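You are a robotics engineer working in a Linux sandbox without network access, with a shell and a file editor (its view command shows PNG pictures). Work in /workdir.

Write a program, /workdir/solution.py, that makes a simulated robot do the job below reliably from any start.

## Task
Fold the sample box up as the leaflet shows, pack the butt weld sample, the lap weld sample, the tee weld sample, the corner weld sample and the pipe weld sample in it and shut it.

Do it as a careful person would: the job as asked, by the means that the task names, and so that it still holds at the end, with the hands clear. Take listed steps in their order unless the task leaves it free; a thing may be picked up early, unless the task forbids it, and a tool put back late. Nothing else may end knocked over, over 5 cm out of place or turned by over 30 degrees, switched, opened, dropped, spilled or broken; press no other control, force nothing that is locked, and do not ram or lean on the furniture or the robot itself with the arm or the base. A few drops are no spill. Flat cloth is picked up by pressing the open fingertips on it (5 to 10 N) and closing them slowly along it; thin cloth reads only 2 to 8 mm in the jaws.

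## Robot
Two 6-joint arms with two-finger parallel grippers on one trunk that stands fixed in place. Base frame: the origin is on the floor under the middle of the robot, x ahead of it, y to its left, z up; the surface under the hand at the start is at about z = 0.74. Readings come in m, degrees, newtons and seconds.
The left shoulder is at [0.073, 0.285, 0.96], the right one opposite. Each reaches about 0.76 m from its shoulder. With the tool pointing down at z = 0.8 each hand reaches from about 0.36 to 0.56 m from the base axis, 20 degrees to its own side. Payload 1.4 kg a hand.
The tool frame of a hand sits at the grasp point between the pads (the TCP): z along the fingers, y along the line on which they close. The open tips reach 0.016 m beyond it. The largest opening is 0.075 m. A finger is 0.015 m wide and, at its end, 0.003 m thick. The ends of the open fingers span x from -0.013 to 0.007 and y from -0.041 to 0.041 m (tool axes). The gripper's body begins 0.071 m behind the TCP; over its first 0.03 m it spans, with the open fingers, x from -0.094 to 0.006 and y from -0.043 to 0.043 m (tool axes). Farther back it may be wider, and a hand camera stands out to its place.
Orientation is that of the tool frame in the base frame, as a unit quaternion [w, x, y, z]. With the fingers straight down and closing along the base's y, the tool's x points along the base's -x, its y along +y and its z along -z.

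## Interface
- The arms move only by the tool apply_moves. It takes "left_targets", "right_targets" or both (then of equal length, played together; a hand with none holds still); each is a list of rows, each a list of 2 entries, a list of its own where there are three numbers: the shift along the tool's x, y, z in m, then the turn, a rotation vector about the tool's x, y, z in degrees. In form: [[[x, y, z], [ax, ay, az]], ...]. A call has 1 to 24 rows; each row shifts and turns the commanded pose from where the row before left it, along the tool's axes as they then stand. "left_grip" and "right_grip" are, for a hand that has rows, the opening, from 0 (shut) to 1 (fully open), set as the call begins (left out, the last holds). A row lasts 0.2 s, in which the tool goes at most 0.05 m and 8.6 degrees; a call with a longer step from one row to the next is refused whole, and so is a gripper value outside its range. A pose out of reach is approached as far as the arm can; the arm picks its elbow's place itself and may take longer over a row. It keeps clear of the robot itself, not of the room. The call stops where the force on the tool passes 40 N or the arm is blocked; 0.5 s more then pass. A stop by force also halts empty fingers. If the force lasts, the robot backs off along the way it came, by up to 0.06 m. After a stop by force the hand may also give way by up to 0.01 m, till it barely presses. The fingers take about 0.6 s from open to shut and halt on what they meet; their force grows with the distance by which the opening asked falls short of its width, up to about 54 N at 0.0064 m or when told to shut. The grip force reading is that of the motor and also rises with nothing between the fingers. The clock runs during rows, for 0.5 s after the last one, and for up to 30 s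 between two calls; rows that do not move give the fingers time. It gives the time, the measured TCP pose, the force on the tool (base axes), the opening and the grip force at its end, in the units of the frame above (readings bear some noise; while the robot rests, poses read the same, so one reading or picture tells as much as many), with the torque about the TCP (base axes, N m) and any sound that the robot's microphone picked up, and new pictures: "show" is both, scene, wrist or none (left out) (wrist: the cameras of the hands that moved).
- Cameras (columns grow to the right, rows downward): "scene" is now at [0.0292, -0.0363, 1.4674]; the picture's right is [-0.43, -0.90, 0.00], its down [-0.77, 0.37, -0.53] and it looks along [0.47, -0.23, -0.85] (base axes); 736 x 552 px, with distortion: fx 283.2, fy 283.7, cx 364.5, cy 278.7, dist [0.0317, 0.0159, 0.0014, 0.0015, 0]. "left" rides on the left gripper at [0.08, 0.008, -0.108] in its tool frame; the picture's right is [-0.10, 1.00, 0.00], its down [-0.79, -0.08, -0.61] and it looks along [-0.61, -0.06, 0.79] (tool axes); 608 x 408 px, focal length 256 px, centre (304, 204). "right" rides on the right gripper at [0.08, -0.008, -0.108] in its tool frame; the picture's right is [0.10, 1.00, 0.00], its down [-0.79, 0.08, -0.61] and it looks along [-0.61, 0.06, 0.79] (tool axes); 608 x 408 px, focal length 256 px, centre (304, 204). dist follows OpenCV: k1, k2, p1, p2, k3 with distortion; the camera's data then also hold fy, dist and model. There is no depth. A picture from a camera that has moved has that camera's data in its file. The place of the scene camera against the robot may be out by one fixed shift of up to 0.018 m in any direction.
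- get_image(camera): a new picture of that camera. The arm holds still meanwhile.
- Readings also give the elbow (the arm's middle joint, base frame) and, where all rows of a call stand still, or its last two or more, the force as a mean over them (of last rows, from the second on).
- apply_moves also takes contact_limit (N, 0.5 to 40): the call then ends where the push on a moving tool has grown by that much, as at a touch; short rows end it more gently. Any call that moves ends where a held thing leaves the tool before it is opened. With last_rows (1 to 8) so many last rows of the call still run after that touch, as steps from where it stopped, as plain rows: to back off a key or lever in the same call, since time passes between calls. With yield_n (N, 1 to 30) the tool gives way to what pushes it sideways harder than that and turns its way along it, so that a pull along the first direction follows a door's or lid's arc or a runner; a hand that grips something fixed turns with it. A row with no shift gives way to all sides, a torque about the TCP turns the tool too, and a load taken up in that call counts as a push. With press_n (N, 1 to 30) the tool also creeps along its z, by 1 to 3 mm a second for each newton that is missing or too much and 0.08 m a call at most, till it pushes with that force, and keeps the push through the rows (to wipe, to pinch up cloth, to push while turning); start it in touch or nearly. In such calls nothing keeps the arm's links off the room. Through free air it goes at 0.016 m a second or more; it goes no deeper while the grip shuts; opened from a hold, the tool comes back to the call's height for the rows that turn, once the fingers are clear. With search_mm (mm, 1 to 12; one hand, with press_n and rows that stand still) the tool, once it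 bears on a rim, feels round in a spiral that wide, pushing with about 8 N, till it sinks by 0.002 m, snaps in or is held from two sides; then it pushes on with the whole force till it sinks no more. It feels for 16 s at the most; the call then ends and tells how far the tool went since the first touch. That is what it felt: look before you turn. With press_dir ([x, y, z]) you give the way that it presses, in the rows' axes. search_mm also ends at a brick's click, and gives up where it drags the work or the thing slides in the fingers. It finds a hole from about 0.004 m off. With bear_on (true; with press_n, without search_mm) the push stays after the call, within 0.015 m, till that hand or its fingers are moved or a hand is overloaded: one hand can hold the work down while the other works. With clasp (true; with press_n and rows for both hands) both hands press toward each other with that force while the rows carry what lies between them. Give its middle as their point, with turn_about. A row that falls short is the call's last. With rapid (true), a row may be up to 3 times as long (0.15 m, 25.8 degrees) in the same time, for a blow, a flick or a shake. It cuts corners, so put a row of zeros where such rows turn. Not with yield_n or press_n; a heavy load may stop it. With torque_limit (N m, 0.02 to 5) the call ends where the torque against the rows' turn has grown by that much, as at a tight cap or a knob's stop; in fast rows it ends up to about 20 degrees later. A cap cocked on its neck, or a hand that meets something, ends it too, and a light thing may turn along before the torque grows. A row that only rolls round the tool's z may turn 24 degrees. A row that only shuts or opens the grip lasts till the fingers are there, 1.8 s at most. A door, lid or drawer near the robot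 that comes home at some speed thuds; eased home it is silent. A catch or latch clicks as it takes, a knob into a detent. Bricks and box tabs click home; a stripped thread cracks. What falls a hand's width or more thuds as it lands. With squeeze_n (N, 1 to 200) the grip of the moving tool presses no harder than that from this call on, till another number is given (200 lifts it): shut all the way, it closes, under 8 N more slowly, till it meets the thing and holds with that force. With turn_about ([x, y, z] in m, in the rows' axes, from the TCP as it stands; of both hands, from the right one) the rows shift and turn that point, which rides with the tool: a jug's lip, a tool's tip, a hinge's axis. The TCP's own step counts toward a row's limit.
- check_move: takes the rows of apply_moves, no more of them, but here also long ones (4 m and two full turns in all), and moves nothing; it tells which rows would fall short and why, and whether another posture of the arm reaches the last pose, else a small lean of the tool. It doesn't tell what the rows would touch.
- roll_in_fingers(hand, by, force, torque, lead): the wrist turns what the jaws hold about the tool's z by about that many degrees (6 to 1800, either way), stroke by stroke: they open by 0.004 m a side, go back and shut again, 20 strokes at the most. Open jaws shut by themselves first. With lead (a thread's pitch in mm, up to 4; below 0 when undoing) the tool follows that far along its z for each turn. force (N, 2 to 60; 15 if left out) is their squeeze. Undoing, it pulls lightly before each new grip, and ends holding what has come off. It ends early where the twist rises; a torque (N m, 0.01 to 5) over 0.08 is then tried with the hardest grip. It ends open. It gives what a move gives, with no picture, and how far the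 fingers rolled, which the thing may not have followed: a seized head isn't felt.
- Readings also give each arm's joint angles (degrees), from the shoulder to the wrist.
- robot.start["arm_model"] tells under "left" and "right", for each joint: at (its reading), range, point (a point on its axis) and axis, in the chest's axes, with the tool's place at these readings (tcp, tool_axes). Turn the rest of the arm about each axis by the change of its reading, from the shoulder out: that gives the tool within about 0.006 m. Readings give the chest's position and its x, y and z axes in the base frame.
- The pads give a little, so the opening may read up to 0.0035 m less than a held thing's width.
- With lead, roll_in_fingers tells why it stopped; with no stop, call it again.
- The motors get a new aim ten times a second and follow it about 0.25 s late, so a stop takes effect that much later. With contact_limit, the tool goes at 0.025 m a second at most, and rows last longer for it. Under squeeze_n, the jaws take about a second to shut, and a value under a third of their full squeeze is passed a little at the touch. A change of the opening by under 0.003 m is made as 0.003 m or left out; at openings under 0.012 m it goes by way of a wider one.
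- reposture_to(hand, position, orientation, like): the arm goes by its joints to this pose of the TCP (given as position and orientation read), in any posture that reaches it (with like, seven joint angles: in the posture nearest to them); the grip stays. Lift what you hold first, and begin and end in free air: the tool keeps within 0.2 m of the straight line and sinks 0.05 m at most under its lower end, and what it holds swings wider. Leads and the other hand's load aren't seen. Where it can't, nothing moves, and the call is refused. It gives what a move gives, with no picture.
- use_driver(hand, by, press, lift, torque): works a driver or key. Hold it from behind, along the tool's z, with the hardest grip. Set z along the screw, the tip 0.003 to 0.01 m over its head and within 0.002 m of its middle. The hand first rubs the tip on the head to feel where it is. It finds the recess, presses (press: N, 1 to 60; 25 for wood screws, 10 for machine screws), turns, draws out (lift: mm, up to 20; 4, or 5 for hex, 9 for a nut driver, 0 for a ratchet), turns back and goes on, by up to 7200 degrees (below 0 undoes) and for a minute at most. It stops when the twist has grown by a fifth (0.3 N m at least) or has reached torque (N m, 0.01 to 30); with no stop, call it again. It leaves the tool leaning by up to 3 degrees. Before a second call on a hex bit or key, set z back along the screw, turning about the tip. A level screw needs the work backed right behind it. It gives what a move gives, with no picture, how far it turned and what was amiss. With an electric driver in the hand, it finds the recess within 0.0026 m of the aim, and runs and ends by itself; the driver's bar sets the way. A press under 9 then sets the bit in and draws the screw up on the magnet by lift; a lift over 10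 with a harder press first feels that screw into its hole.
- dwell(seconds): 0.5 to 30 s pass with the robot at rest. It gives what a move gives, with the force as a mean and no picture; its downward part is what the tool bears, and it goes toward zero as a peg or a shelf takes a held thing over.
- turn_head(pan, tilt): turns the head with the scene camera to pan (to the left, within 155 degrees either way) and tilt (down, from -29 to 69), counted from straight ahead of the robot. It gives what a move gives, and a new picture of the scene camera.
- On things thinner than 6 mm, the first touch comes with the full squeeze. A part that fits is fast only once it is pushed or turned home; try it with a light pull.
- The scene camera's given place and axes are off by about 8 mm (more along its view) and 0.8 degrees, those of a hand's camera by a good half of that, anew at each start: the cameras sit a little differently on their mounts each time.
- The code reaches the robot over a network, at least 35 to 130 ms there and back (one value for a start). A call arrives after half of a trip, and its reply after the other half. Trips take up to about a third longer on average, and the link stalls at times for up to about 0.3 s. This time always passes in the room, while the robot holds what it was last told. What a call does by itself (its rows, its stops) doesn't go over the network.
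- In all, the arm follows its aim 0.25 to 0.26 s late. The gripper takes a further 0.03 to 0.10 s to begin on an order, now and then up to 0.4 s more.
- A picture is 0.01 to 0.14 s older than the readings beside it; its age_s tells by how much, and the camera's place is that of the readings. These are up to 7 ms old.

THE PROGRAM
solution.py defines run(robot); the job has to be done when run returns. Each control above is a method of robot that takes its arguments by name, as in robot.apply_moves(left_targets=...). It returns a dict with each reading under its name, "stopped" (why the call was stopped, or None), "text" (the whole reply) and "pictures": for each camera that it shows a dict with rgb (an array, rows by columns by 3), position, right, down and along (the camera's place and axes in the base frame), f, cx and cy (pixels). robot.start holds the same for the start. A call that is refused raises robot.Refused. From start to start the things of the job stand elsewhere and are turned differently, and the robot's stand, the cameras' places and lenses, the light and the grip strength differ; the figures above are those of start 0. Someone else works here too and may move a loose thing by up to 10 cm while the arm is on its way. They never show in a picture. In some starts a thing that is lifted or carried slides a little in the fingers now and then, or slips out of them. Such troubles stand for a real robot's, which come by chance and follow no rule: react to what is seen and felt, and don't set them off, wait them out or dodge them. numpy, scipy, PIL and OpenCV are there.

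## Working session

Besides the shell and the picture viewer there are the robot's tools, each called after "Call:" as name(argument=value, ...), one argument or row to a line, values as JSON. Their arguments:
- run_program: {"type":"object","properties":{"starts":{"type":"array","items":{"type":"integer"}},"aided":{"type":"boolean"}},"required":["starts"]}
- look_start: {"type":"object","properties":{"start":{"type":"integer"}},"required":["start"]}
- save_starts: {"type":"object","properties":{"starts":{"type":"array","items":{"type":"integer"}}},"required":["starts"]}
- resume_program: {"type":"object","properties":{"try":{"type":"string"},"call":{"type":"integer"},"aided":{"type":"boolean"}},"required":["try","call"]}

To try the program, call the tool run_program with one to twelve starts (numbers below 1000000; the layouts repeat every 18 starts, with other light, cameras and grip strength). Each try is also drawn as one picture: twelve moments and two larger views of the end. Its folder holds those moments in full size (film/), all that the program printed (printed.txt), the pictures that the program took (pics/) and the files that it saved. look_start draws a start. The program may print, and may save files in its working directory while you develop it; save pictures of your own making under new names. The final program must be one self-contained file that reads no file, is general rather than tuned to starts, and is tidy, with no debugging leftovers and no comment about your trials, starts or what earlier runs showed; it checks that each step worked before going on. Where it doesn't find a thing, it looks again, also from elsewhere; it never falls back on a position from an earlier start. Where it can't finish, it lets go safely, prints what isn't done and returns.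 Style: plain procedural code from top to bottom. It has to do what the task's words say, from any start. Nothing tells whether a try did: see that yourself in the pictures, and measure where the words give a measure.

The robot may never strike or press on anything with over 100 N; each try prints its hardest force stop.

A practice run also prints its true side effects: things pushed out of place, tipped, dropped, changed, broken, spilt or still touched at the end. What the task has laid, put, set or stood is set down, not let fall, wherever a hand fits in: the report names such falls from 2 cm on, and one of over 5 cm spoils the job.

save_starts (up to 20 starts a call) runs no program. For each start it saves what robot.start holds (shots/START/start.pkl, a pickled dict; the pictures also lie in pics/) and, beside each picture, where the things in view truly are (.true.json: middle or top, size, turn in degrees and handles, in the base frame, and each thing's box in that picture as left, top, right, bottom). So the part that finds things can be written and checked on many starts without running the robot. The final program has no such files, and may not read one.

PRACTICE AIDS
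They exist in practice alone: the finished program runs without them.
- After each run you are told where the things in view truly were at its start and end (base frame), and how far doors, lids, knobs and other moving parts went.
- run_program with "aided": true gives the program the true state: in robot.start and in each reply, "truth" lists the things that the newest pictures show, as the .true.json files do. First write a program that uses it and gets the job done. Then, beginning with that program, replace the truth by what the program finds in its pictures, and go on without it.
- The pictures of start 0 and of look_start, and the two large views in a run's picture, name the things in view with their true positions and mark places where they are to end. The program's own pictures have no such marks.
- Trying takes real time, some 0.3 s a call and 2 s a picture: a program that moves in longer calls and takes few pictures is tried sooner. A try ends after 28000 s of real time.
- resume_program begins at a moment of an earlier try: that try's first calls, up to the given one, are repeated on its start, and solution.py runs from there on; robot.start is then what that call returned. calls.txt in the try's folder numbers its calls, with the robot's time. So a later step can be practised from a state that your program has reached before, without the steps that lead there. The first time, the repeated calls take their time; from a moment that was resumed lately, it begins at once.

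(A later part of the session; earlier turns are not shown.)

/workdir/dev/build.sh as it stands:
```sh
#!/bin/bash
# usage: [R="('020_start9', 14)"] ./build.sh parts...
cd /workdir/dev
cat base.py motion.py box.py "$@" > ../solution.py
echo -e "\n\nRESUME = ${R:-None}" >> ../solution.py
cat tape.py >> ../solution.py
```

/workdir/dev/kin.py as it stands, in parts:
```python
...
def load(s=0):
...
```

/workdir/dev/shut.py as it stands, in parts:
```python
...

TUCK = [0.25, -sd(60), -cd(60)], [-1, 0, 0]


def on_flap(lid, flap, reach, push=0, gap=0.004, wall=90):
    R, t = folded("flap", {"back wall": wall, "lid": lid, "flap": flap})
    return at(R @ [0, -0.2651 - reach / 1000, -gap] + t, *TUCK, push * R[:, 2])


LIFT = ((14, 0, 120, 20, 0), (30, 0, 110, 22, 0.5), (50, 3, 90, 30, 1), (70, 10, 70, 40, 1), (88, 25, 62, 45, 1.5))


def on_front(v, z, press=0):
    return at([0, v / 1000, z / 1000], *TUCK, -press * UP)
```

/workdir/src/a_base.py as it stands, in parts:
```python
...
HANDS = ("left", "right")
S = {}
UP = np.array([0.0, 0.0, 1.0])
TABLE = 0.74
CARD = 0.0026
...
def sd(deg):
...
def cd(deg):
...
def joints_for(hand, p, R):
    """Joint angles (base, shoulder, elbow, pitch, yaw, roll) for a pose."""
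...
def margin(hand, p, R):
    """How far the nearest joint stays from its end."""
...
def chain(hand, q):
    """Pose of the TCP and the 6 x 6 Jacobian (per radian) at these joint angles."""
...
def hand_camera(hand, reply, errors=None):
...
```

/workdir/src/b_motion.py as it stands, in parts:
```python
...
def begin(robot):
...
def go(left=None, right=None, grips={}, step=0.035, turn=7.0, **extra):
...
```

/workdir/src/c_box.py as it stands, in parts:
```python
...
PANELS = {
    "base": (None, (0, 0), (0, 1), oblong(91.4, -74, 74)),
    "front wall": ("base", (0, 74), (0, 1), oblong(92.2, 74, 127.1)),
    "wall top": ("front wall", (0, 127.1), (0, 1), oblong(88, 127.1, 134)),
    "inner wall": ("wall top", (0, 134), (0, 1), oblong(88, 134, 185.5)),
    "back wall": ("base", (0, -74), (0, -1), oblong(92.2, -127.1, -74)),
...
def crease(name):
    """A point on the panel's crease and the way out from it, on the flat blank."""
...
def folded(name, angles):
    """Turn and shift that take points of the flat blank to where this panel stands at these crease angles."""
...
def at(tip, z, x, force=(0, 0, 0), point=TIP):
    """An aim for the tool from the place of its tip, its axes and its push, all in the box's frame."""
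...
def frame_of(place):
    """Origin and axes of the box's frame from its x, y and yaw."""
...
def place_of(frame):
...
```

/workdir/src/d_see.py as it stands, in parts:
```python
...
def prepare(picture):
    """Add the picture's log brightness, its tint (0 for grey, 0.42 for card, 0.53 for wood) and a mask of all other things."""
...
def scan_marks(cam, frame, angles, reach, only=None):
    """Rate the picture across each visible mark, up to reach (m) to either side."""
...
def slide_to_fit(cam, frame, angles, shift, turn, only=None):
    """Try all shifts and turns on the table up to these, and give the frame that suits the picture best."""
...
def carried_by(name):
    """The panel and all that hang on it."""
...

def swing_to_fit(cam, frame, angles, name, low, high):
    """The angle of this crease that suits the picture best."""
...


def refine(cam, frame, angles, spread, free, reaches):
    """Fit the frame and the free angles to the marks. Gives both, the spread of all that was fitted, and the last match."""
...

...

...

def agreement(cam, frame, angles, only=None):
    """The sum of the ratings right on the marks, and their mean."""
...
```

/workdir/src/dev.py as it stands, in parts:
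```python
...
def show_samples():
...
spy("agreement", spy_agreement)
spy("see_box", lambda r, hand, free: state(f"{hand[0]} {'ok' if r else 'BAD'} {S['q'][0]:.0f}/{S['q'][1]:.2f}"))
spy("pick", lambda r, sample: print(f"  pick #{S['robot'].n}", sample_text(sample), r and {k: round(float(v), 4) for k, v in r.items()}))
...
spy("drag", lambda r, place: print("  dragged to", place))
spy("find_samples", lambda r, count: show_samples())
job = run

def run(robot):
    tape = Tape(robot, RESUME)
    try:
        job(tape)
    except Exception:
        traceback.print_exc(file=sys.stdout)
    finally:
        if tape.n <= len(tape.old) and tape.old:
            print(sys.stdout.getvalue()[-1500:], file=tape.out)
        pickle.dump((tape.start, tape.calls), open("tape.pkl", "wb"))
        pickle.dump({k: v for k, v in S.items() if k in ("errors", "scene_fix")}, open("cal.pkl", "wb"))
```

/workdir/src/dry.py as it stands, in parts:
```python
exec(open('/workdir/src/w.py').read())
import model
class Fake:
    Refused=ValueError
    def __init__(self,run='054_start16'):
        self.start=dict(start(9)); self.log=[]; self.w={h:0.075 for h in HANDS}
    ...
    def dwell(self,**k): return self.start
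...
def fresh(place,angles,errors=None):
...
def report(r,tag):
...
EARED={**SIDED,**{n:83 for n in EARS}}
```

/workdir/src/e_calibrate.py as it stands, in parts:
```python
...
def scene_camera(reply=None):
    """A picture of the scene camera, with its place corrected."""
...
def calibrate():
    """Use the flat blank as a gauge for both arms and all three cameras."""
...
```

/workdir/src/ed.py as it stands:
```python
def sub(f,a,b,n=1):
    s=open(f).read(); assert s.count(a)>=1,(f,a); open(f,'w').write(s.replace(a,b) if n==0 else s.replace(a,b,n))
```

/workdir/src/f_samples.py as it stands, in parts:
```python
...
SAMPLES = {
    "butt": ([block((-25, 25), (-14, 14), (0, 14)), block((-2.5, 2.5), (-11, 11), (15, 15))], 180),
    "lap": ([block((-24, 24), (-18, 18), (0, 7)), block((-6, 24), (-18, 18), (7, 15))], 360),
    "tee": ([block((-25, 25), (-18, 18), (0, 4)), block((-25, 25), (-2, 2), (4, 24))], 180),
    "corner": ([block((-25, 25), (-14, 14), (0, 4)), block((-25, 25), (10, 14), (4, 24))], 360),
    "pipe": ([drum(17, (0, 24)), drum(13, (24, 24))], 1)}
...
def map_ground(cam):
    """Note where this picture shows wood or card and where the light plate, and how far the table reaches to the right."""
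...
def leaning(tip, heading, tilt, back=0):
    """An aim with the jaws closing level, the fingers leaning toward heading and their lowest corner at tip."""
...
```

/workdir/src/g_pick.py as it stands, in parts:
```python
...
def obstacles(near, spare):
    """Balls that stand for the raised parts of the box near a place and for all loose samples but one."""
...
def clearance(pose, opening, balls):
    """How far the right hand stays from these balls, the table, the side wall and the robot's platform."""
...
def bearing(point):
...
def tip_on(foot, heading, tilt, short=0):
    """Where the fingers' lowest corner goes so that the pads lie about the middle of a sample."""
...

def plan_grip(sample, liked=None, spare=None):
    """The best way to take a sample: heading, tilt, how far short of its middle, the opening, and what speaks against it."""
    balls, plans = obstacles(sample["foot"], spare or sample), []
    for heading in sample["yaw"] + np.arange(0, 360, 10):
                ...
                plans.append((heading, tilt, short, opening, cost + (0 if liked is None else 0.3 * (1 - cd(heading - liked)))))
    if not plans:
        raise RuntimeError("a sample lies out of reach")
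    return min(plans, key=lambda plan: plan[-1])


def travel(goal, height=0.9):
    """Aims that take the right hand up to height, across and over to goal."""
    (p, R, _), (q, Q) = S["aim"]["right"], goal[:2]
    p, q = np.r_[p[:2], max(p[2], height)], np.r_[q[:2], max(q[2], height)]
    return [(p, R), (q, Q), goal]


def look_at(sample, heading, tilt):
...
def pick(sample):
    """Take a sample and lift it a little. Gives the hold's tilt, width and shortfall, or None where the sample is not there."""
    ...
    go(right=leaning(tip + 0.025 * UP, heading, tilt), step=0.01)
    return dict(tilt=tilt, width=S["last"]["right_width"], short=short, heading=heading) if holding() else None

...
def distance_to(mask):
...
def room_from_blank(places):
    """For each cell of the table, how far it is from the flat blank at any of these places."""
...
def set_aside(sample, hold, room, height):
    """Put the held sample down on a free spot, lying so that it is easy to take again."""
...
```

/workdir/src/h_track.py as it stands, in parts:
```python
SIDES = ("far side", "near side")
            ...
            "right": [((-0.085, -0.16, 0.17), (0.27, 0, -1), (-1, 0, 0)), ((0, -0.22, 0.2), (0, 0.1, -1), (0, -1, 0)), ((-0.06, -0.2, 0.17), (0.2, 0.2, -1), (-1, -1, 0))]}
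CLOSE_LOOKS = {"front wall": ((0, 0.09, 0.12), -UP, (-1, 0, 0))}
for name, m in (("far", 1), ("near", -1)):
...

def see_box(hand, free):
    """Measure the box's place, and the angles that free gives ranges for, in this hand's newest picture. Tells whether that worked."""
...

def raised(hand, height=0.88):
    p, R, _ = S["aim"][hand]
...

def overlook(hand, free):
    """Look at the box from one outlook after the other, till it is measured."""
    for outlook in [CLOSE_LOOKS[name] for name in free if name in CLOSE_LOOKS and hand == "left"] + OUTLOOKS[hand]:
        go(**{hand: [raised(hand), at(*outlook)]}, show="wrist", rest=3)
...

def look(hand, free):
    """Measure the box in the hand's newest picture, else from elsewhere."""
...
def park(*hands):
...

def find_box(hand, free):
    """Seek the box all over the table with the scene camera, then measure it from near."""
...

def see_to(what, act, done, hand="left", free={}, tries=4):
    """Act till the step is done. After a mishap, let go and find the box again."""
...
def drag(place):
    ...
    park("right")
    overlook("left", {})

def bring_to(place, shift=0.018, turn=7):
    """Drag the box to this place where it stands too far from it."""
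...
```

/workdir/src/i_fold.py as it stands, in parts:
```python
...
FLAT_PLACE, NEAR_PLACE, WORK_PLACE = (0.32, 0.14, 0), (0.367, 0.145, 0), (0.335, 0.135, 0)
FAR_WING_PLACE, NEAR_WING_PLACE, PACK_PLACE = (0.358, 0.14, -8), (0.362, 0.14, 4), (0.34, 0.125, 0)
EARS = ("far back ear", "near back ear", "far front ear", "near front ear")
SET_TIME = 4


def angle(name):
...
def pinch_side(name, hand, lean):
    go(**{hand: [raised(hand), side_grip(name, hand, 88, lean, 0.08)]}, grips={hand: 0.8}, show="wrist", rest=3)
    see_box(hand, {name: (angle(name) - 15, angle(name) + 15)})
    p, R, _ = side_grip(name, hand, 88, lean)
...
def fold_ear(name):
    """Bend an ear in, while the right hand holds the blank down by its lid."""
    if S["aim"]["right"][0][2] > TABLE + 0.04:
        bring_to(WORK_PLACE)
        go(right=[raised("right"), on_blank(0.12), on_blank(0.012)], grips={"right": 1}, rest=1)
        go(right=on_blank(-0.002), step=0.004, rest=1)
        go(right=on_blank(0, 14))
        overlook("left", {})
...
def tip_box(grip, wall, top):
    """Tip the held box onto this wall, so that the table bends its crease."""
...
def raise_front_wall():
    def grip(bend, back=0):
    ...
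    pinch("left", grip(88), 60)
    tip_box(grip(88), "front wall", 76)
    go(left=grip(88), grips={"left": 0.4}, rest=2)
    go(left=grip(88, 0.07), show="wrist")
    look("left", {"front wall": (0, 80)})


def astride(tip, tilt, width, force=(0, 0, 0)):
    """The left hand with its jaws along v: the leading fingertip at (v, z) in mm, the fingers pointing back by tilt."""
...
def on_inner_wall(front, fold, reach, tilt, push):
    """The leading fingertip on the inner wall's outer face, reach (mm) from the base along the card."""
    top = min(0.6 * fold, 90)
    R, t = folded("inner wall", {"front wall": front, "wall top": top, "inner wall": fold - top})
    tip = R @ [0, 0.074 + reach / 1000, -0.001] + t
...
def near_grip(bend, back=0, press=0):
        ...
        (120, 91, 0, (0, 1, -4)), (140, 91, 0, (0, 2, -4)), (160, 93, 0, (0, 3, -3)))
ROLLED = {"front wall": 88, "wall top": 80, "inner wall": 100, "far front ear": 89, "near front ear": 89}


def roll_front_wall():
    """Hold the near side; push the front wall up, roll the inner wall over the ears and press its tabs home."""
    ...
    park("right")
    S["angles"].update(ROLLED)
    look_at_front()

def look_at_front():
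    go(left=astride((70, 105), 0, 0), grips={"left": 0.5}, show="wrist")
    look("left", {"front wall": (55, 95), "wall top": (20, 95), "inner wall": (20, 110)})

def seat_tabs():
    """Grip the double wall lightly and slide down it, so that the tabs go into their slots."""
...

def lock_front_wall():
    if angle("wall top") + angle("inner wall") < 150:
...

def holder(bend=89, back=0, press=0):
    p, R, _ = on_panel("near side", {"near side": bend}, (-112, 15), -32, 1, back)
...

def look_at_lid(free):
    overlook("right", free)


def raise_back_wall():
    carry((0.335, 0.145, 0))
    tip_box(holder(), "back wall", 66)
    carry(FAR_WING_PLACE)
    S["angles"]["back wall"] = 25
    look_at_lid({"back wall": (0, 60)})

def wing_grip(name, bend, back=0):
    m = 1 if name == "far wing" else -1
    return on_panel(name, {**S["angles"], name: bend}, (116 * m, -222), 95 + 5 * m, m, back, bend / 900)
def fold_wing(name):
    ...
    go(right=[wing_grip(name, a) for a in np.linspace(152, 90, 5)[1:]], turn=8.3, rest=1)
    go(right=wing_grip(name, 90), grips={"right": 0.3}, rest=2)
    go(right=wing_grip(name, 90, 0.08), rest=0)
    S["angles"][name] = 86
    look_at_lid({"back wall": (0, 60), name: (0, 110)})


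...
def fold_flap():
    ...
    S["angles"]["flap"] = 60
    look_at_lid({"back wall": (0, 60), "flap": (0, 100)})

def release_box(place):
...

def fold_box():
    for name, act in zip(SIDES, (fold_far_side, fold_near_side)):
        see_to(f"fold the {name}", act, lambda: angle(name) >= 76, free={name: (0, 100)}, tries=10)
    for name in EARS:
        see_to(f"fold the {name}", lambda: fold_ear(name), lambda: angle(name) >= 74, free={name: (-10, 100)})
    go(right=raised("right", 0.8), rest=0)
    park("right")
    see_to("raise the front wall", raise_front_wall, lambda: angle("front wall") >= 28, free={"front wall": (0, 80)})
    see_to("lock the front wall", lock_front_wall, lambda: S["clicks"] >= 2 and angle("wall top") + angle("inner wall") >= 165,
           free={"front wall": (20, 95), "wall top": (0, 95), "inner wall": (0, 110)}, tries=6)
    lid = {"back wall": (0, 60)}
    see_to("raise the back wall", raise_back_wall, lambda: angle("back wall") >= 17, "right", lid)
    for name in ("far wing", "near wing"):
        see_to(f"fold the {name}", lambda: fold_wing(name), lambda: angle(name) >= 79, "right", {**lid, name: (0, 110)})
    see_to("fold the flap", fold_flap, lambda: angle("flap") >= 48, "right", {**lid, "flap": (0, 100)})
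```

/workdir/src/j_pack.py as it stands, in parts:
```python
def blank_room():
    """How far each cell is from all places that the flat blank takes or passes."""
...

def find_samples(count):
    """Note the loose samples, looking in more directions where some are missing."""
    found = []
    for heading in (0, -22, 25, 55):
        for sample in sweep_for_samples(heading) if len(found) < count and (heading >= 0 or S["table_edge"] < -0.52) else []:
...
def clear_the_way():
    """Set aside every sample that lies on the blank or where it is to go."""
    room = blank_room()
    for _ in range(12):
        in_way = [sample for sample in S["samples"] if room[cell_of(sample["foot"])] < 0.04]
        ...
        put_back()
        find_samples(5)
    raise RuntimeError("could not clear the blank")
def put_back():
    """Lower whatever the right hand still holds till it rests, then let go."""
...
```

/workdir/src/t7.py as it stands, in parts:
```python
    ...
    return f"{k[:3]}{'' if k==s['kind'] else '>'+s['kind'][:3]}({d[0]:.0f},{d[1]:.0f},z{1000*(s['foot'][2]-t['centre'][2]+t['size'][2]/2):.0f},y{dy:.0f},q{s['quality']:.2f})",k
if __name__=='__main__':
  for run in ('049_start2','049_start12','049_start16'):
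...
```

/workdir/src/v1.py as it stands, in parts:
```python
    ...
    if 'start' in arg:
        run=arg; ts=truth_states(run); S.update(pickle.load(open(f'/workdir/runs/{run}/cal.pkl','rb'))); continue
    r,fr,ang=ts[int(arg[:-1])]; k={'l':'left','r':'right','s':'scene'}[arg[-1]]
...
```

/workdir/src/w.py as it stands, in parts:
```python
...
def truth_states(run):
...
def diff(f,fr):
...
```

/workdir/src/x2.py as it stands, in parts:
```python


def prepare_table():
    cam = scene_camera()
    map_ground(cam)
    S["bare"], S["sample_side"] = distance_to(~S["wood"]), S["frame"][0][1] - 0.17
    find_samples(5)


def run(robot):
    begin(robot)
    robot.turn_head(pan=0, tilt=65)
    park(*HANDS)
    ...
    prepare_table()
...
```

```bash
cd /workdir/src; python3 - <<'EOF'
from ed import sub
import re
s=open('d_see.py').read()
a=s.index('def swing_to_fit('); b=s.index('def refine(')
s=s[:a]+'''def swing_to_fit(cam, frame, angles, options):
    """The angles, changed by that one of these options which suits the picture best."""
    def score(trial):
        scan = scan_marks(cam, frame, trial, 0.003)
        near = np.exp(-0.5 * (scan["offsets"] / np.maximum(0.0025 * scan["scale"], 1.2)[:, None]) ** 2)
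        return ((scan["rating"] + 0.5) * near - 0.5).max(1, initial=-0.5)[scan["clear"]].sum() if len(near) else 0
    return max(({**angles, **option} for option in options), key=score)


def span(name, low, high):
    return [{name: bend} for bend in np.arange(low, high + 0.1, 2.5)]


'''+s[b:]
open('d_see.py','w').write(s)
s=open('h_track.py').read()
a=s.index('def see_box('); b=s.index('def raised(')
s=s[:a]+'''def see_box(hand, *choices):
    """Measure the box's place in this hand's newest picture, and from each list of choices the angles that suit. Tells whether that worked."""
    prepare(S["last"]["pictures"][hand])
    cam, angles, free = hand_camera(hand, S["last"]), S["angles"], [name for options in choices for name in options[0]]
    steady = [name for name in PANELS if not any(name in carried_by(loose) for loose in free)]
    frame = slide_to_fit(cam, S["frame"], angles, 0.021, 6, steady)
    for options in choices:
        angles = swing_to_fit(cam, frame, angles, options)
    names = free + [name for name in SIDES if name not in free and angles.get(name, 0) > 25]
    frame, angles, spread, _ = refine(cam, frame, angles, [0.005, 0.005, 0.002, 0.7, 0.7, 2], names, (0.003, 0.002, 0.0012))
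    strength, mean = agreement(cam, frame, angles)
    if strength < 60 or mean < 0.3 or max(spread[:2]) > 0.002 or any(agreement(cam, frame, angles, carried_by(next(iter(options[0]))))[0] < 3 for options in choices):
        return False
    S["frame"], S["angles"] = frame_of(place_of(frame)), angles
    return True


'''+s[b:]
s=s.replace('def overlook(hand, free)','def overlook(hand, *choices)').replace('def look(hand, free)','def look(hand, *choices)').replace('def find_box(hand, free)','def find_box(hand, *choices)')
s=s.replace('[CLOSE_LOOKS[name] for name in free if name in CLOSE_LOOKS and hand == "left"]','[CLOSE_LOOKS[name] for options in choices for name in options[0] if name in CLOSE_LOOKS]')
s=s.replace('see_box(hand, free)','see_box(hand, *choices)').replace('overlook(hand, free)','overlook(hand, *choices)').replace('find_box(hand, free)','find_box(hand, *choices)')
s=s.replace('hand="left", free={}, tries=4','hand, *choices, tries=4').replace('overlook("left", {})','overlook("left")')
open('h_track.py','w').write(s)
s=open('i_fold.py').read()
s=s.replace('overlook("left", {})','overlook("left")')
s=s.replace('{name: (angle(name) - 15, angle(name) + 15)}','span(name, angle(name) - 15, angle(name) + 15)')
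s=s.replace('look("left", {"front wall": (55, 95), "wall top": (20, 95), "inner wall": (20, 110)})','look("left", FRONT_STATES)')
s=s.replace('{"back wall": (0, 60), name: (0, 110)}','span(name, 0, 100)').replace('{"back wall": (0, 60), "flap": (0, 100)}','span("flap", -10, 90)').replace('look_at_lid({"back wall": (0, 60)})','look_at_lid()')
s=re.sub(r'(?<!free=)\{(name|"front wall"): \((-?\d+), (\d+)\)\}',r'span(\1, \2, \3)',s)
s=s.replace('''def look_at_lid(free):
    overlook("right", free)
''','''def look_at_lid(*choices):
    overlook("right", BACK_WALL, *choices)
''')
s=s.replace('''ROLLED = {"front wall": 88, "wall top": 80, "inner wall": 100, "far front ear": 89, "near front ear": 89}
''','''FRONT_STATES = [{"front wall": front, "wall top": 0.55 * fold, "inner wall": 0.45 * fold} for front in range(10, 76, 4) for fold in (0, 35, 70, 105)]
FRONT_STATES += [{"front wall": 88, "wall top": top, "inner wall": inner} for top, inner in ((79, 100), (70, 108), (70, 90))]
''')
s=s.replace('''    S["angles"].update(ROLLED)
''','')
s=s.replace('''SET_TIME = 4
''','''BACK_WALL = span("back wall", 0, 45)
SET_TIME = 4
''')
s=s.replace('''    tip_box(grip(88), "front wall", 76)
    go(left=grip(88), grips={"left": 0.4}, rest=2)
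    go(left=grip(88, 0.07), show="wrist")
    look("left", span("front wall", 0, 80))
''','''    S["frame"] = frame_of(TIP_PLACE)
    go(left=grip(88), step=0.015, rest=0)
    tip_box(grip(88), "front wall", 76)
    S["frame"] = frame_of(ROLL_PLACE)
    go(left=grip(88), step=0.015)
    go(left=grip(88), grips={"left": 0.4}, rest=3)
    go(left=grip(88, 0.07), rest=0)
    overlook("left", span("front wall", 0, 70))
''')
s=s.replace('''FAR_WING_PLACE, NEAR''','''TIP_PLACE, ROLL_PLACE = (0.335, 0.15, 0), (0.355, 0.135, 0)
FAR_WING_PLACE, NEAR''',1)
s=s.replace('''    bring_to(WORK_PLACE)
    go(right=[raised("right"), near_grip(angle("near side"), 0.07)], left=[raised("left"), astride((190, 120), 45, 0.05)], grips={"right": 0.5, "left": 0.67}, rest=0)
    go(right=near_grip(angle("near side")), step=0.02)
''','''    bring_to(ROLL_PLACE, 0.015)
    p, R = near_grip(angle("near side"))[0], near_grip(88)[1]
    go(right=[raised("right"), (p - 0.07 * R[:, 2], R)], left=[raised("left"), astride((190, 120), 45, 0.05)], grips={"right": 0.5, "left": 0.67}, rest=0)
    go(right=(p, R), step=0.02)
''')
a=s.index('def fold_box(')
s=s[:a]+'''def fold_box():
    for name, act in zip(SIDES, (fold_far_side, fold_near_side)):
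        see_to(f"fold the {name}", act, lambda: angle(name) >= 76, "left", span(name, 0, 100), tries=10)
    for name in EARS:
        see_to(f"fold the {name}", lambda: fold_ear(name), lambda: angle(name) >= 74, "left", span(name, -10, 100))
    go(right=raised("right", 0.8), rest=0)
    park("right")
    see_to("raise the front wall", raise_front_wall, lambda: angle("front wall") >= 28, "left", span("front wall", 0, 70))
    see_to("lock the front wall", lock_front_wall, lambda: S["clicks"] >= 2 and is_rolled(), "left", FRONT_STATES, tries=6)
    see_to("raise the back wall", raise_back_wall, lambda: angle("back wall") >= 17, "right", BACK_WALL)
    for name in ("far wing", "near wing"):
        see_to(f"fold the {name}", lambda: fold_wing(name), lambda: angle(name) >= 74, "right", BACK_WALL, span(name, 0, 100))
    see_to("fold the flap", fold_flap, lambda: angle("flap") >= 48, "right", BACK_WALL, span("flap", -10, 90))
'''
a=s.index('def lock_front_wall('); b=s.index('def holder(')
s=s[:a]+'''def is_rolled():
    return angle("wall top") + angle("inner wall") > 145


def lock_front_wall():
    if not is_rolled():
        S["clicks"] = 0
        roll_front_wall()
    if is_rolled() and S["clicks"] < 2:
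        seat_tabs()


'''+s[b:]
open('i_fold.py','w').write(s)
sub('dev.py','lambda r, hand, free:','lambda r, hand, *free:')
EOF
grep -n "span(\|look" i_fold.py | cut -c1-150
cat > t8.py <<'EOF'
exec(open('/workdir/src/w.py').read())
def test(run,calls,hand,choices,names):
    ts=truth_states(run); S.update(pickle.load(open(f'/workdir/runs/{run}/cal.pkl','rb')))
    for c in calls:
        r,fr,ang=ts[c]; S['last']=r; S['frame']=(fr[0]+[0.004,-0.004,0],fr[1]); S['angles']={**ang,**{n:30 for n in names}}
        t=time.time(); ok=see_box(hand,*choices)
        print(run,c,ok,diff(S['frame'],fr),[f"{S['angles'][n]:.0f}/{ang.get(n,0):.0f}" for n in names],f'{time.time()-t:.1f}s')
if __name__=='__main__':
    F=['front wall','wall top','inner wall']
    test('054_start16',(258,266,274,298),'left',[FRONT_STATES],F)
    test('054_start9',(198,205),'left',[FRONT_STATES],F)
    test('052_start9',(270,278,286),'left',[FRONT_STATES],F)
    for run in ('054_start16','054_start9'):
        pass
    test('054_start9',(137,),'left',[span('far back ear',-10,100)],['far back ear'])
    test('054_start9',(146,),'left',[span('near back ear',-10,100)],['near back ear'])
    test('054_start9',(155,),'left',[span('far front ear',-10,100)],['far front ear'])
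    test('054_start9',(163,),'left',[span('near front ear',-10,100)],['near front ear'])
    test('054_start9',(216,225,228,238,247),'right',[BACK_WALL,span('far wing',0,100),span('near wing',0,100),span('flap',-10,90)],['back wall','far wing','near wing','flap'])
EOF
python3 t8.py
```

```text
8:BACK_WALL = span("back wall", 0, 45)
59:    look("left", span(name, 0, 70))
73:    look("left", span(name, 0, 80))
79:    see_box(hand, span(name, angle(name) - 15, angle(name) + 15))
93:    """Carry the box by the held side to this place, let go and look."""
99:    look(hand, span(name, 35, 100))
146:        overlook("left")
158:    look("left", span(name, -10, 100))
191:    overlook("left", span("front wall", 0, 70))
241:    look_at_front()
244:def look_at_front():
246:    look("left", FRONT_STATES)
259:    look_at_front()
295:def look_at_lid(*choices):
296:    overlook("right", BACK_WALL, *choices)
304:    look_at_lid()
316:        look_at_lid()
328:    look_at_lid(span(name, 0, 100))
338:        look_at_lid()
350:    look_at_lid(span("flap", -10, 90))
359:    look_at_lid()
364:        see_to(f"fold the {name}", act, lambda: angle(name) >= 76, "left", span(name, 0, 100), tries=10)
366:        see_to(f"fold the {name}", lambda: fold_ear(name), lambda: angle(name) >= 74, "left", span(name, -10, 100))
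369:    see_to("raise the front wall", raise_front_wall, lambda: angle("front wall") >= 28, "left", span("front wall", 0, 70))
373:        see_to(f"fold the {name}", lambda: fold_wing(name), lambda: angle(name) >= 74, "right", BACK_WALL, span(name, 0, 100))
374:    see_to("fold the flap", fold_flap, lambda: angle("flap") >= 48, "right", BACK_WALL, span("flap", -10, 90))
054_start16 258 True  -4.7  -0.9  0.0 y 0.1 ['40/40', '-2/0', '-2/0'] 1.2s
054_start16 266 True  -5.1  -0.4  0.0 y 0.5 ['18/21', '1/0', '1/0'] 1.2s
054_start16 274 True  -4.9  -0.7  0.0 y-0.2 ['19/21', '0/0', '1/0'] 1.3s
054_start16 298 True  -5.9   0.6  0.0 y-0.1 ['20/22', '-0/0', '0/0'] 1.2s
054_start9 198 True   4.8  -0.3  0.0 y 0.0 ['87/90', '71/70', '107/108'] 1.3s
054_start9 205 True   4.5   1.9  0.0 y 1.0 ['86/90', '70/80', '108/99'] 1.2s
052_start9 270 True  -3.2   4.8  0.0 y-1.7 ['41/39', '-3/1', '-2/1'] 1.3s
052_start9 278 True  -8.4   6.5  0.0 y-0.6 ['15/14', '-2/1', '-2/1'] 1.3s
052_start9 286 True  -8.0   6.4  0.0 y-0.6 ['12/12', '-1/1', '-1/1'] 1.3s
054_start9 137 True   5.7   2.6  0.0 y 0.5 ['81/83'] 0.8s
054_start9 146 True   4.9   2.3  0.0 y 0.2 ['82/84'] 0.9s
054_start9 155 True   3.4   1.7  0.0 y 1.0 ['90/84'] 0.7s
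054_start9 163 True   3.5   0.8  0.0 y 0.6 ['88/84'] 0.9s
054_start9 216 True   5.6  -0.1  0.0 y 0.0 ['25/24', '3/1', '0/1', '0/0'] 2.4s
054_start9 225 True   4.3   0.4  0.0 y 0.7 ['26/26', '78/1', '0/1', '-2/0'] 2.6s
054_start9 228 True   6.1  -0.7  0.0 y-0.5 ['26/26', '70/1', '-0/1', '-0/0'] 2.5s
054_start9 238 True   5.0   0.3  0.0 y-0.2 ['26/27', '67/1', '85/84', '-4/0'] 2.5s
054_start9 247 True   4.9   0.1  0.0 y 0.2 ['20/19', '73/1', '83/84', '56/0'] 2.1s
```

```bash
cd /workdir/src; python3 - <<'EOF'
from ed import sub
sub('g_pick.py','''    p, q = np.r_[p[:2], max(p[2], height)], np.r_[q[:2], max(q[2], height)]
    return [(p, R), (q, Q), goal]
''','''    p, q = np.r_[p[:2], max(p[2], height)], np.r_[q[:2], max(q[2], height)]
    halfway = chain("right", (joints_for("right", p, R) + joints_for("right", q, Q)) / 2)[1]
    return [(p, R), ((p + q) / 2, halfway), (q, Q), goal]
''')
s=open('i_fold.py').read()
s=s.replace('''    go(right=wing_grip(name, 90), grips={"right": 0.3}, rest=2)
    go(right=wing_grip(name, 90, 0.08), rest=0)
    S["angles"][name] = 86
    look_at_lid(span(name, 0, 100))
''','''    go(right=wing_grip(name, 90), grips={"right": 0.3}, rest=3)
    go(right=wing_grip(name, 90, 0.08), show="wrist")
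    S["angles"][name] = 86
    look("right", BACK_WALL, span(name, 0, 100))
''')
open('i_fold.py','w').write(s)
s=open('j_pack.py').read()
s=s.replace('''def find_samples(count):
    """Note the loose samples, looking in more directions where some are missing."""
    found = []
''','''def find_samples():
    """Note the loose samples, looking in more directions where some are missing."""
    found, count = [], len(SAMPLES) - len(S["packed"])
''').replace('find_samples(5)','find_samples()')
s=s.replace('''    room = blank_room()
    for _ in range(12):''','''    map_ground(scene_camera())
    S["bare"], S["sample_side"] = distance_to(~S["wood"]), S["frame"][0][1] - 0.17
    find_samples()
    room = blank_room()
    for _ in range(12):''')
s+='''

def free_slot(half):
    """The place (u, v) in the box that has the most room for a sample of these half sizes, the corners first."""
    def crowding(slot):
        return sum(max(0, (half + other + [0.01, 0.004] - abs(slot - place)).min()) for place, other in S["packed"])
    edge = 0.066 - half[0]
    return min(np.array([(edge, 0.024), (-edge, 0.024), (edge, -0.033), (-edge, -0.033), (0, -0.004), (0, 0.024), (0, -0.033)]), key=crowding)


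def over_box():
    return at([0, -0.05, 0.135], [0.12, sd(22), -cd(22)], [0, -1, 0])


def put_in_box(sample, hold):
    """Carry the held sample over the lid and set it down in the box."""
    go(right=travel(over_box(), 0.885), step=0.03, show="wrist", rest=3)
    look("right", BACK_WALL)
    half = np.array([0.025, 0.018] if hold["width"] > 0.042 else [0.018 if hold["width"] < 0.02 else hold["width"] / 2, 0.025])
    slot = free_slot(half)
    foot, heading = S["frame"][0] + S["frame"][1] @ [*slot, CARD], place_of(S["frame"])[2] + 90
    tilts = np.arange(np.clip(hold["tilt"] - 12, 18, 28), 34, 2)
    tilt = next((t for t in tilts if margin("right", *leaning(tip_on(foot, heading, t) + 0.07 * UP, heading, t)) > 4), tilts[-1])
    set_down(hold, foot, heading, tilt, TABLE + 0.075)
    S["packed"].append((slot, half))
    S["samples"] = [other for other in S["samples"] if other is not sample]
    go(right=over_box(), rest=0)


def pack_samples():
    """Put the samples into the box, the handiest first. One that can only be had by its end is first brought nearer."""
    for _ in range(16):
        try:
            if not S["samples"]:
                find_samples()
            if not S["samples"]:
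                break
            sample = min(S["samples"], key=lambda sample: grips_for(sample)[0][-1])
            hold = pick(sample)
            if not hold:
                raise RuntimeError("it was not where it had been seen")
            if hold["short"]:
                set_aside(sample, hold, room_from_blank([place_of(S["frame"])]), 0.79)
            else:
                put_in_box(sample, hold)
        except (RuntimeError, S["robot"].Refused) as mishap:
            print(f"pack a sample: {mishap}")
            put_back()
            S["samples"] = []
    park("right")
'''
open('j_pack.py','w').write(s)
s=open('g_pick.py').read()
s=s.replace('''def plan_grip(sample, liked=None, spare=None):
    """The best way to take a sample: heading, tilt, how far short of its middle, the opening, and what speaks against it."""
''','''def plan_grip(sample, liked=None, spare=None):
    """The best way to take a sample: heading, tilt, how far short of its middle, the opening, and what speaks against it."""
''')
s=s.replace('''    if not plans:
        raise RuntimeError("a sample lies out of reach")
    return min(plans, key=lambda plan: plan[-1])
''','''    return min(plans, key=lambda plan: plan[-1], default=(bearing(sample["foot"]), 47, 0.026, 0.073, 100))
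''')
open('g_pick.py','w').write(s)
sub('j_pack.py','grips_for(sample)[0][-1]','plan_grip(sample)[-1]')
open('k_shut.py','w').write('''

TUCK = [0.25, -sd(60), -cd(60)], [-1, 0, 0]
# The lid's way up and over: the back wall's and the lid's bend, the finger's place on the lid (mm), the hand's pitch and its push (N).
LIFT = ((14, 0, 120, 20, 0), (30, 0, 110, 22, 0.5), (50, 3, 90, 30, 1), (70, 10, 70, 40, 1), (88, 25, 62, 45, 1.5))
LOWER = ((90, 40, 60, 48, 2), (90, 52, 60, 50, 2), (90, 63, 60, 55, 2))
LID_STATES = [{"back wall": wall, "lid": lid} for wall in range(10, 86, 5) for lid in range(0, wall + 1, 10)]
LID_STATES += [{"back wall": 88, "lid": lid, "flap": min(lid + 5, 86)} for lid in range(50, 96, 3)]


def on_lid(wall, lid, reach, pitch, push=0, gap=0.003):
    """The shut right fingertips on the lid's outer face, reach (mm) from its crease."""
    R, t = folded("lid", {"back wall": wall, "lid": lid})
    return at(R @ [0, -0.1271 - reach / 1000, -gap] + t, [0, cd(pitch), -sd(pitch)], [-1, 0, 0], push * R[:, 2])


def on_front(v, z, push=0, press=0):
    """The shut left fingertips at (v, z) in mm by the front wall."""
    return at([0, v / 1000, z / 1000], *TUCK, [0, -push, -press])


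def lid_bend():
    return angle("back wall") + angle("lid")


def shut_lid():
    """Hold the front wall down and swing the lid over; then push the flap in behind the wall and press the lid home."""
    holds = lid_bend() < 135
    p, R, _ = on_lid(11, 0, 165, 20) if holds else on_lid(*LOWER[0])
    go(right=[raised("right"), (p + [0, -0.03, 0.08], R), (p + [0, -0.02, 0.02], R), (p, R)],
       left=[raised("left"), on_front(70 if holds else 130, 110)], grips=dict.fromkeys(HANDS, 0), squeeze_n=30, rest=0)
    if holds:
        go(left=on_front(68, 70), step=0.02, rest=0)
        go(left=on_front(68, 54), step=0.004, rest=0)
        go(left=on_front(68, 57, 0, 8))
        go(right=[on_lid(*stage) for stage in LIFT], step=0.012, rest=0)
    go(right=[on_lid(*stage) for stage in LOWER], step=0.006)
    if holds:
        go(left=[on_front(70, 62), on_front(120, 70)], rest=0)
    go(right=on_lid(90, 70, 60, 55, 2), left=[on_front(120, 85), on_front(95, 83)], show="both"); state("ready", ["left", "right"])
    for stage in ((78, 77, 2), (67, 70, 3), (56, 67, 4)):
        go(left=on_front(*stage), step=0.004, show="both"); state("flap", ["left", "right"])
    go(left=on_front(57, 60, 4, 1), right=on_lid(90, 79, 60, 55, 6), step=0.003, show="both"); state("in", ["left", "right"])
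    go(left=on_front(110, 75), step=0.01, show="both"); state("off", ["left", "right"])
    go(right=on_lid(90, 90, 60, 55, 10), step=0.004, show="both"); state("shut", ["left", "right"])
    S["robot"].dwell(seconds=SET_TIME)
    go(right=on_lid(90, 90, 60, 55, 0, 0.06), step=0.01, rest=0)
    park(*HANDS)
    S["robot"].dwell(seconds=SET_TIME)
    overlook("right", LID_STATES)


def shut_box():
    see_to("shut the lid", shut_lid, lambda: lid_bend() >= 173, "right", LID_STATES)
    park(*HANDS)
''')
open('x2.py','w').write('''

def run(robot):
    begin(robot)
    robot.turn_head(pan=0, tilt=65)
    park(*HANDS)
    calibrate(); state('cal')
    clear_the_way(); show_samples()
    fold_box()
    release_box(PACK_PLACE)
    pack_samples()
    look_at_lid()
    shut_box()
''')
sub('dev.py','lambda r, count: show_samples()','lambda r: show_samples()')
EOF
cat > /tmp/a.py <<'EOF'
exec(open('/workdir/src/dry.py').read())
def state(*a): pass
E=pickle.load(open('/workdir/runs/054_start16/cal.pkl','rb'))['errors']
OPEN={**EARED,'front wall':89,'wall top':80,'inner wall':100,'back wall':19,'far wing':86,'near wing':86,'flap':60}
for place in ((0.34,0.125,0),(0.35,0.125,0),(0.33,0.115,0),(0.35,0.135,0)):
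    r=fresh(place,OPEN,E); shut_lid(); report(r,f'shut {place}')
    r=fresh(place,OPEN,E); release_box(place); report(r,f'  release')
    r=fresh(place,OPEN,E)
    sd0=set_down
    def set_down(hold,foot,heading,tilt,height):
        S['last']['right_width']=0.03
        balls=obstacles(foot,None); print('   ',np.round(foot,3),tilt,'clear',round(1000*clearance(leaning(tip_on(foot,heading,tilt),heading,tilt),0.047,balls)),end=' ')
        sd0(hold,foot,heading,tilt,height)
    for k in range(5):
        go(right=travel(leaning([0.45,-0.3,0.77],-40,20)),grips={'right':0.48})
        put_in_box({},dict(tilt=20,width=0.036,short=0)); report(r,'  put')
    set_down=sd0
EOF
python3 /tmp/a.py
```

```text
shut (0.34, 0.125, 0): arms 54 body 55,72 joints 17,17 shift 0
  release: arms 260 body 38,116 joints 17,18 shift 0
    [0.388 0.149 0.743] 20 clear 7   put: arms 102 body 136,113 joints 19,7 shift 0
    [0.292 0.149 0.743] 18 clear 4   put: arms 74 body 136,88 joints 19,30 shift 0
    [0.388 0.092 0.743] 18 clear 7   put: arms 151 body 136,115 joints 19,30 shift 0
    [0.292 0.092 0.743] 18 clear 10   put: arms 130 body 136,89 joints 19,30 shift 0
    [0.34  0.121 0.743] 18 clear 26   put: arms 103 body 136,107 joints 19,30 shift 0
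shut (0.35, 0.125, 0): arms 53 body 65,82 joints 17,17 shift 0
  release: arms 263 body 48,125 joints 17,18 shift 0
    [0.398 0.149 0.743] 22 clear 7   put: arms 111 body 136,117 joints 19,8 shift 0
    [0.302 0.149 0.743] 18 clear 4   put: arms 74 body 136,98 joints 19,30 shift 0
    [0.398 0.092 0.743] 18 clear 7   put: arms 151 body 136,118 joints 19,29 shift 0
    [0.302 0.092 0.743] 18 clear 10   put: arms 130 body 136,99 joints 19,30 shift 0
    [0.35  0.121 0.743] 18 clear 26   put: arms 104 body 136,111 joints 19,30 shift 0
shut (0.33, 0.115, 0): arms 55 body 43,62 joints 17,17 shift 0
  release: arms 266 body 28,108 joints 17,18 shift 0
    [0.378 0.139 0.743] 18 clear 4   put: arms 101 body 136,107 joints 19,15 shift 0
    [0.282 0.139 0.743] 18 clear 4   put: arms 84 body 136,78 joints 19,30 shift 0
    [0.378 0.082 0.743] 18 clear 7   put: arms 157 body 136,107 joints 19,30 shift 0
    [0.282 0.082 0.743] 18 clear 10   put: arms 140 body 136,79 joints 19,30 shift 0
    [0.33  0.111 0.743] 18 clear 26   put: arms 113 body 136,103 joints 19,30 shift 0
shut (0.35, 0.135, 0): arms 53 body 65,82 joints 17,17 shift 0
  release: arms 253 body 48,124 joints 17,18 shift 0
    [0.398 0.159 0.743] 24 clear 7   put: arms 104 body 136,116 joints 19,7 shift 0
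    [0.302 0.159 0.743] 18 clear 4   put: arms 65 body 136,98 joints 19,30 shift 0
    [0.398 0.102 0.743] 18 clear 7   put: arms 141 body 136,118 joints 19,27 shift 0
    [0.302 0.102 0.743] 18 clear 10   put: arms 120 body 136,99 joints 19,30 shift 0
    [0.35  0.131 0.743] 18 clear 26   put: arms 94 body 136,111 joints 19,30 shift 0
```

```bash
cd /workdir/src; ls -la; wc -l [a-n]_*.py; cat x2.py; cat build.sh
```

```text
total 188
drwxr-xr-x  2 agent agent  4096 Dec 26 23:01 .
drwxr-xr-x 10 agent agent  4096 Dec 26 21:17 ..
-rw-r--r--  1 agent agent  6040 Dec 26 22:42 a_base.py
-rw-r--r--  1 agent agent  6605 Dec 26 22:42 b_motion.py
-rwxr-xr-x  1 agent agent   243 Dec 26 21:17 build.sh
-rw-r--r--  1 agent agent  2792 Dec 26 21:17 c_box.py
-rw-r--r--  1 agent agent 13625 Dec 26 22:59 d_see.py
-rw-r--r--  1 agent agent  5376 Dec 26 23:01 dev.py
-rw-r--r--  1 agent agent  1903 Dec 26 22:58 dry.py
-rw-r--r--  1 agent agent  6131 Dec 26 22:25 e_calibrate.py
-rw-r--r--  1 agent agent   134 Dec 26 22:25 ed.py
-rw-r--r--  1 agent agent  6576 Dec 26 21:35 f_samples.py
-rw-r--r--  1 agent agent  8879 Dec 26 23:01 g_pick.py
-rw-r--r--  1 agent agent  6661 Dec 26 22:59 h_track.py
-rw-r--r--  1 agent agent 16693 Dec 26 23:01 i_fold.py
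-rw-r--r--  1 agent agent  4709 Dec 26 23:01 j_pack.py
-rw-r--r--  1 agent agent  2871 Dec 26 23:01 k_shut.py
-rwxr-xr-x  1 agent agent   228 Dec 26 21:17 p.sh
-rw-r--r--  1 agent agent   509 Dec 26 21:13 t1.py
-rw-r--r--  1 agent agent  1454 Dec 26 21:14 t2.py
-rw-r--r--  1 agent agent  1387 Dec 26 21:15 t3.py
-rw-r--r--  1 agent agent  1276 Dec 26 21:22 t4.py
-rw-r--r--  1 agent agent  1149 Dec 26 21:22 t5.py
-rw-r--r--  1 agent agent  1033 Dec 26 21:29 t6.py
-rw-r--r--  1 agent agent  1348 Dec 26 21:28 t7.py
-rw-r--r--  1 agent agent  1327 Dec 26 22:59 t8.py
-rw-r--r--  1 agent agent   547 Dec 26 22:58 v1.py
-rw-r--r--  1 agent agent  2045 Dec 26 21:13 w.py
-rw-r--r--  1 agent agent  1223 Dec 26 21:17 x1.py
-rw-r--r--  1 agent agent   249 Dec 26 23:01 x2.py
-rw-r--r--  1 agent agent  2136 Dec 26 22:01 x3.py
  157 a_base.py
  148 b_motion.py
   60 c_box.py
  230 d_see.py
  101 e_calibrate.py
  112 f_samples.py
  160 g_pick.py
  150 h_track.py
  374 i_fold.py
  107 j_pack.py
   55 k_shut.py
 1654 total


def run(robot):
    begin(robot)
    robot.turn_head(pan=0, tilt=65)
    park(*HANDS)
    calibrate(); state('cal')
    clear_the_way(); show_samples()
    fold_box()
    release_box(PACK_PLACE)
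    pack_samples()
    look_at_lid()
    shut_box()
#!/bin/bash
# usage: [R="('020_start9', 14)"] ./build.sh extra parts...
cd /workdir/src
cat [a-n]_*.py "$@" > ../solution.py
echo -e "\n\nRESUME = ${R:-None}" >> ../solution.py
cat dev.py >> ../solution.py
python3 -m py_compile ../solution.py
```

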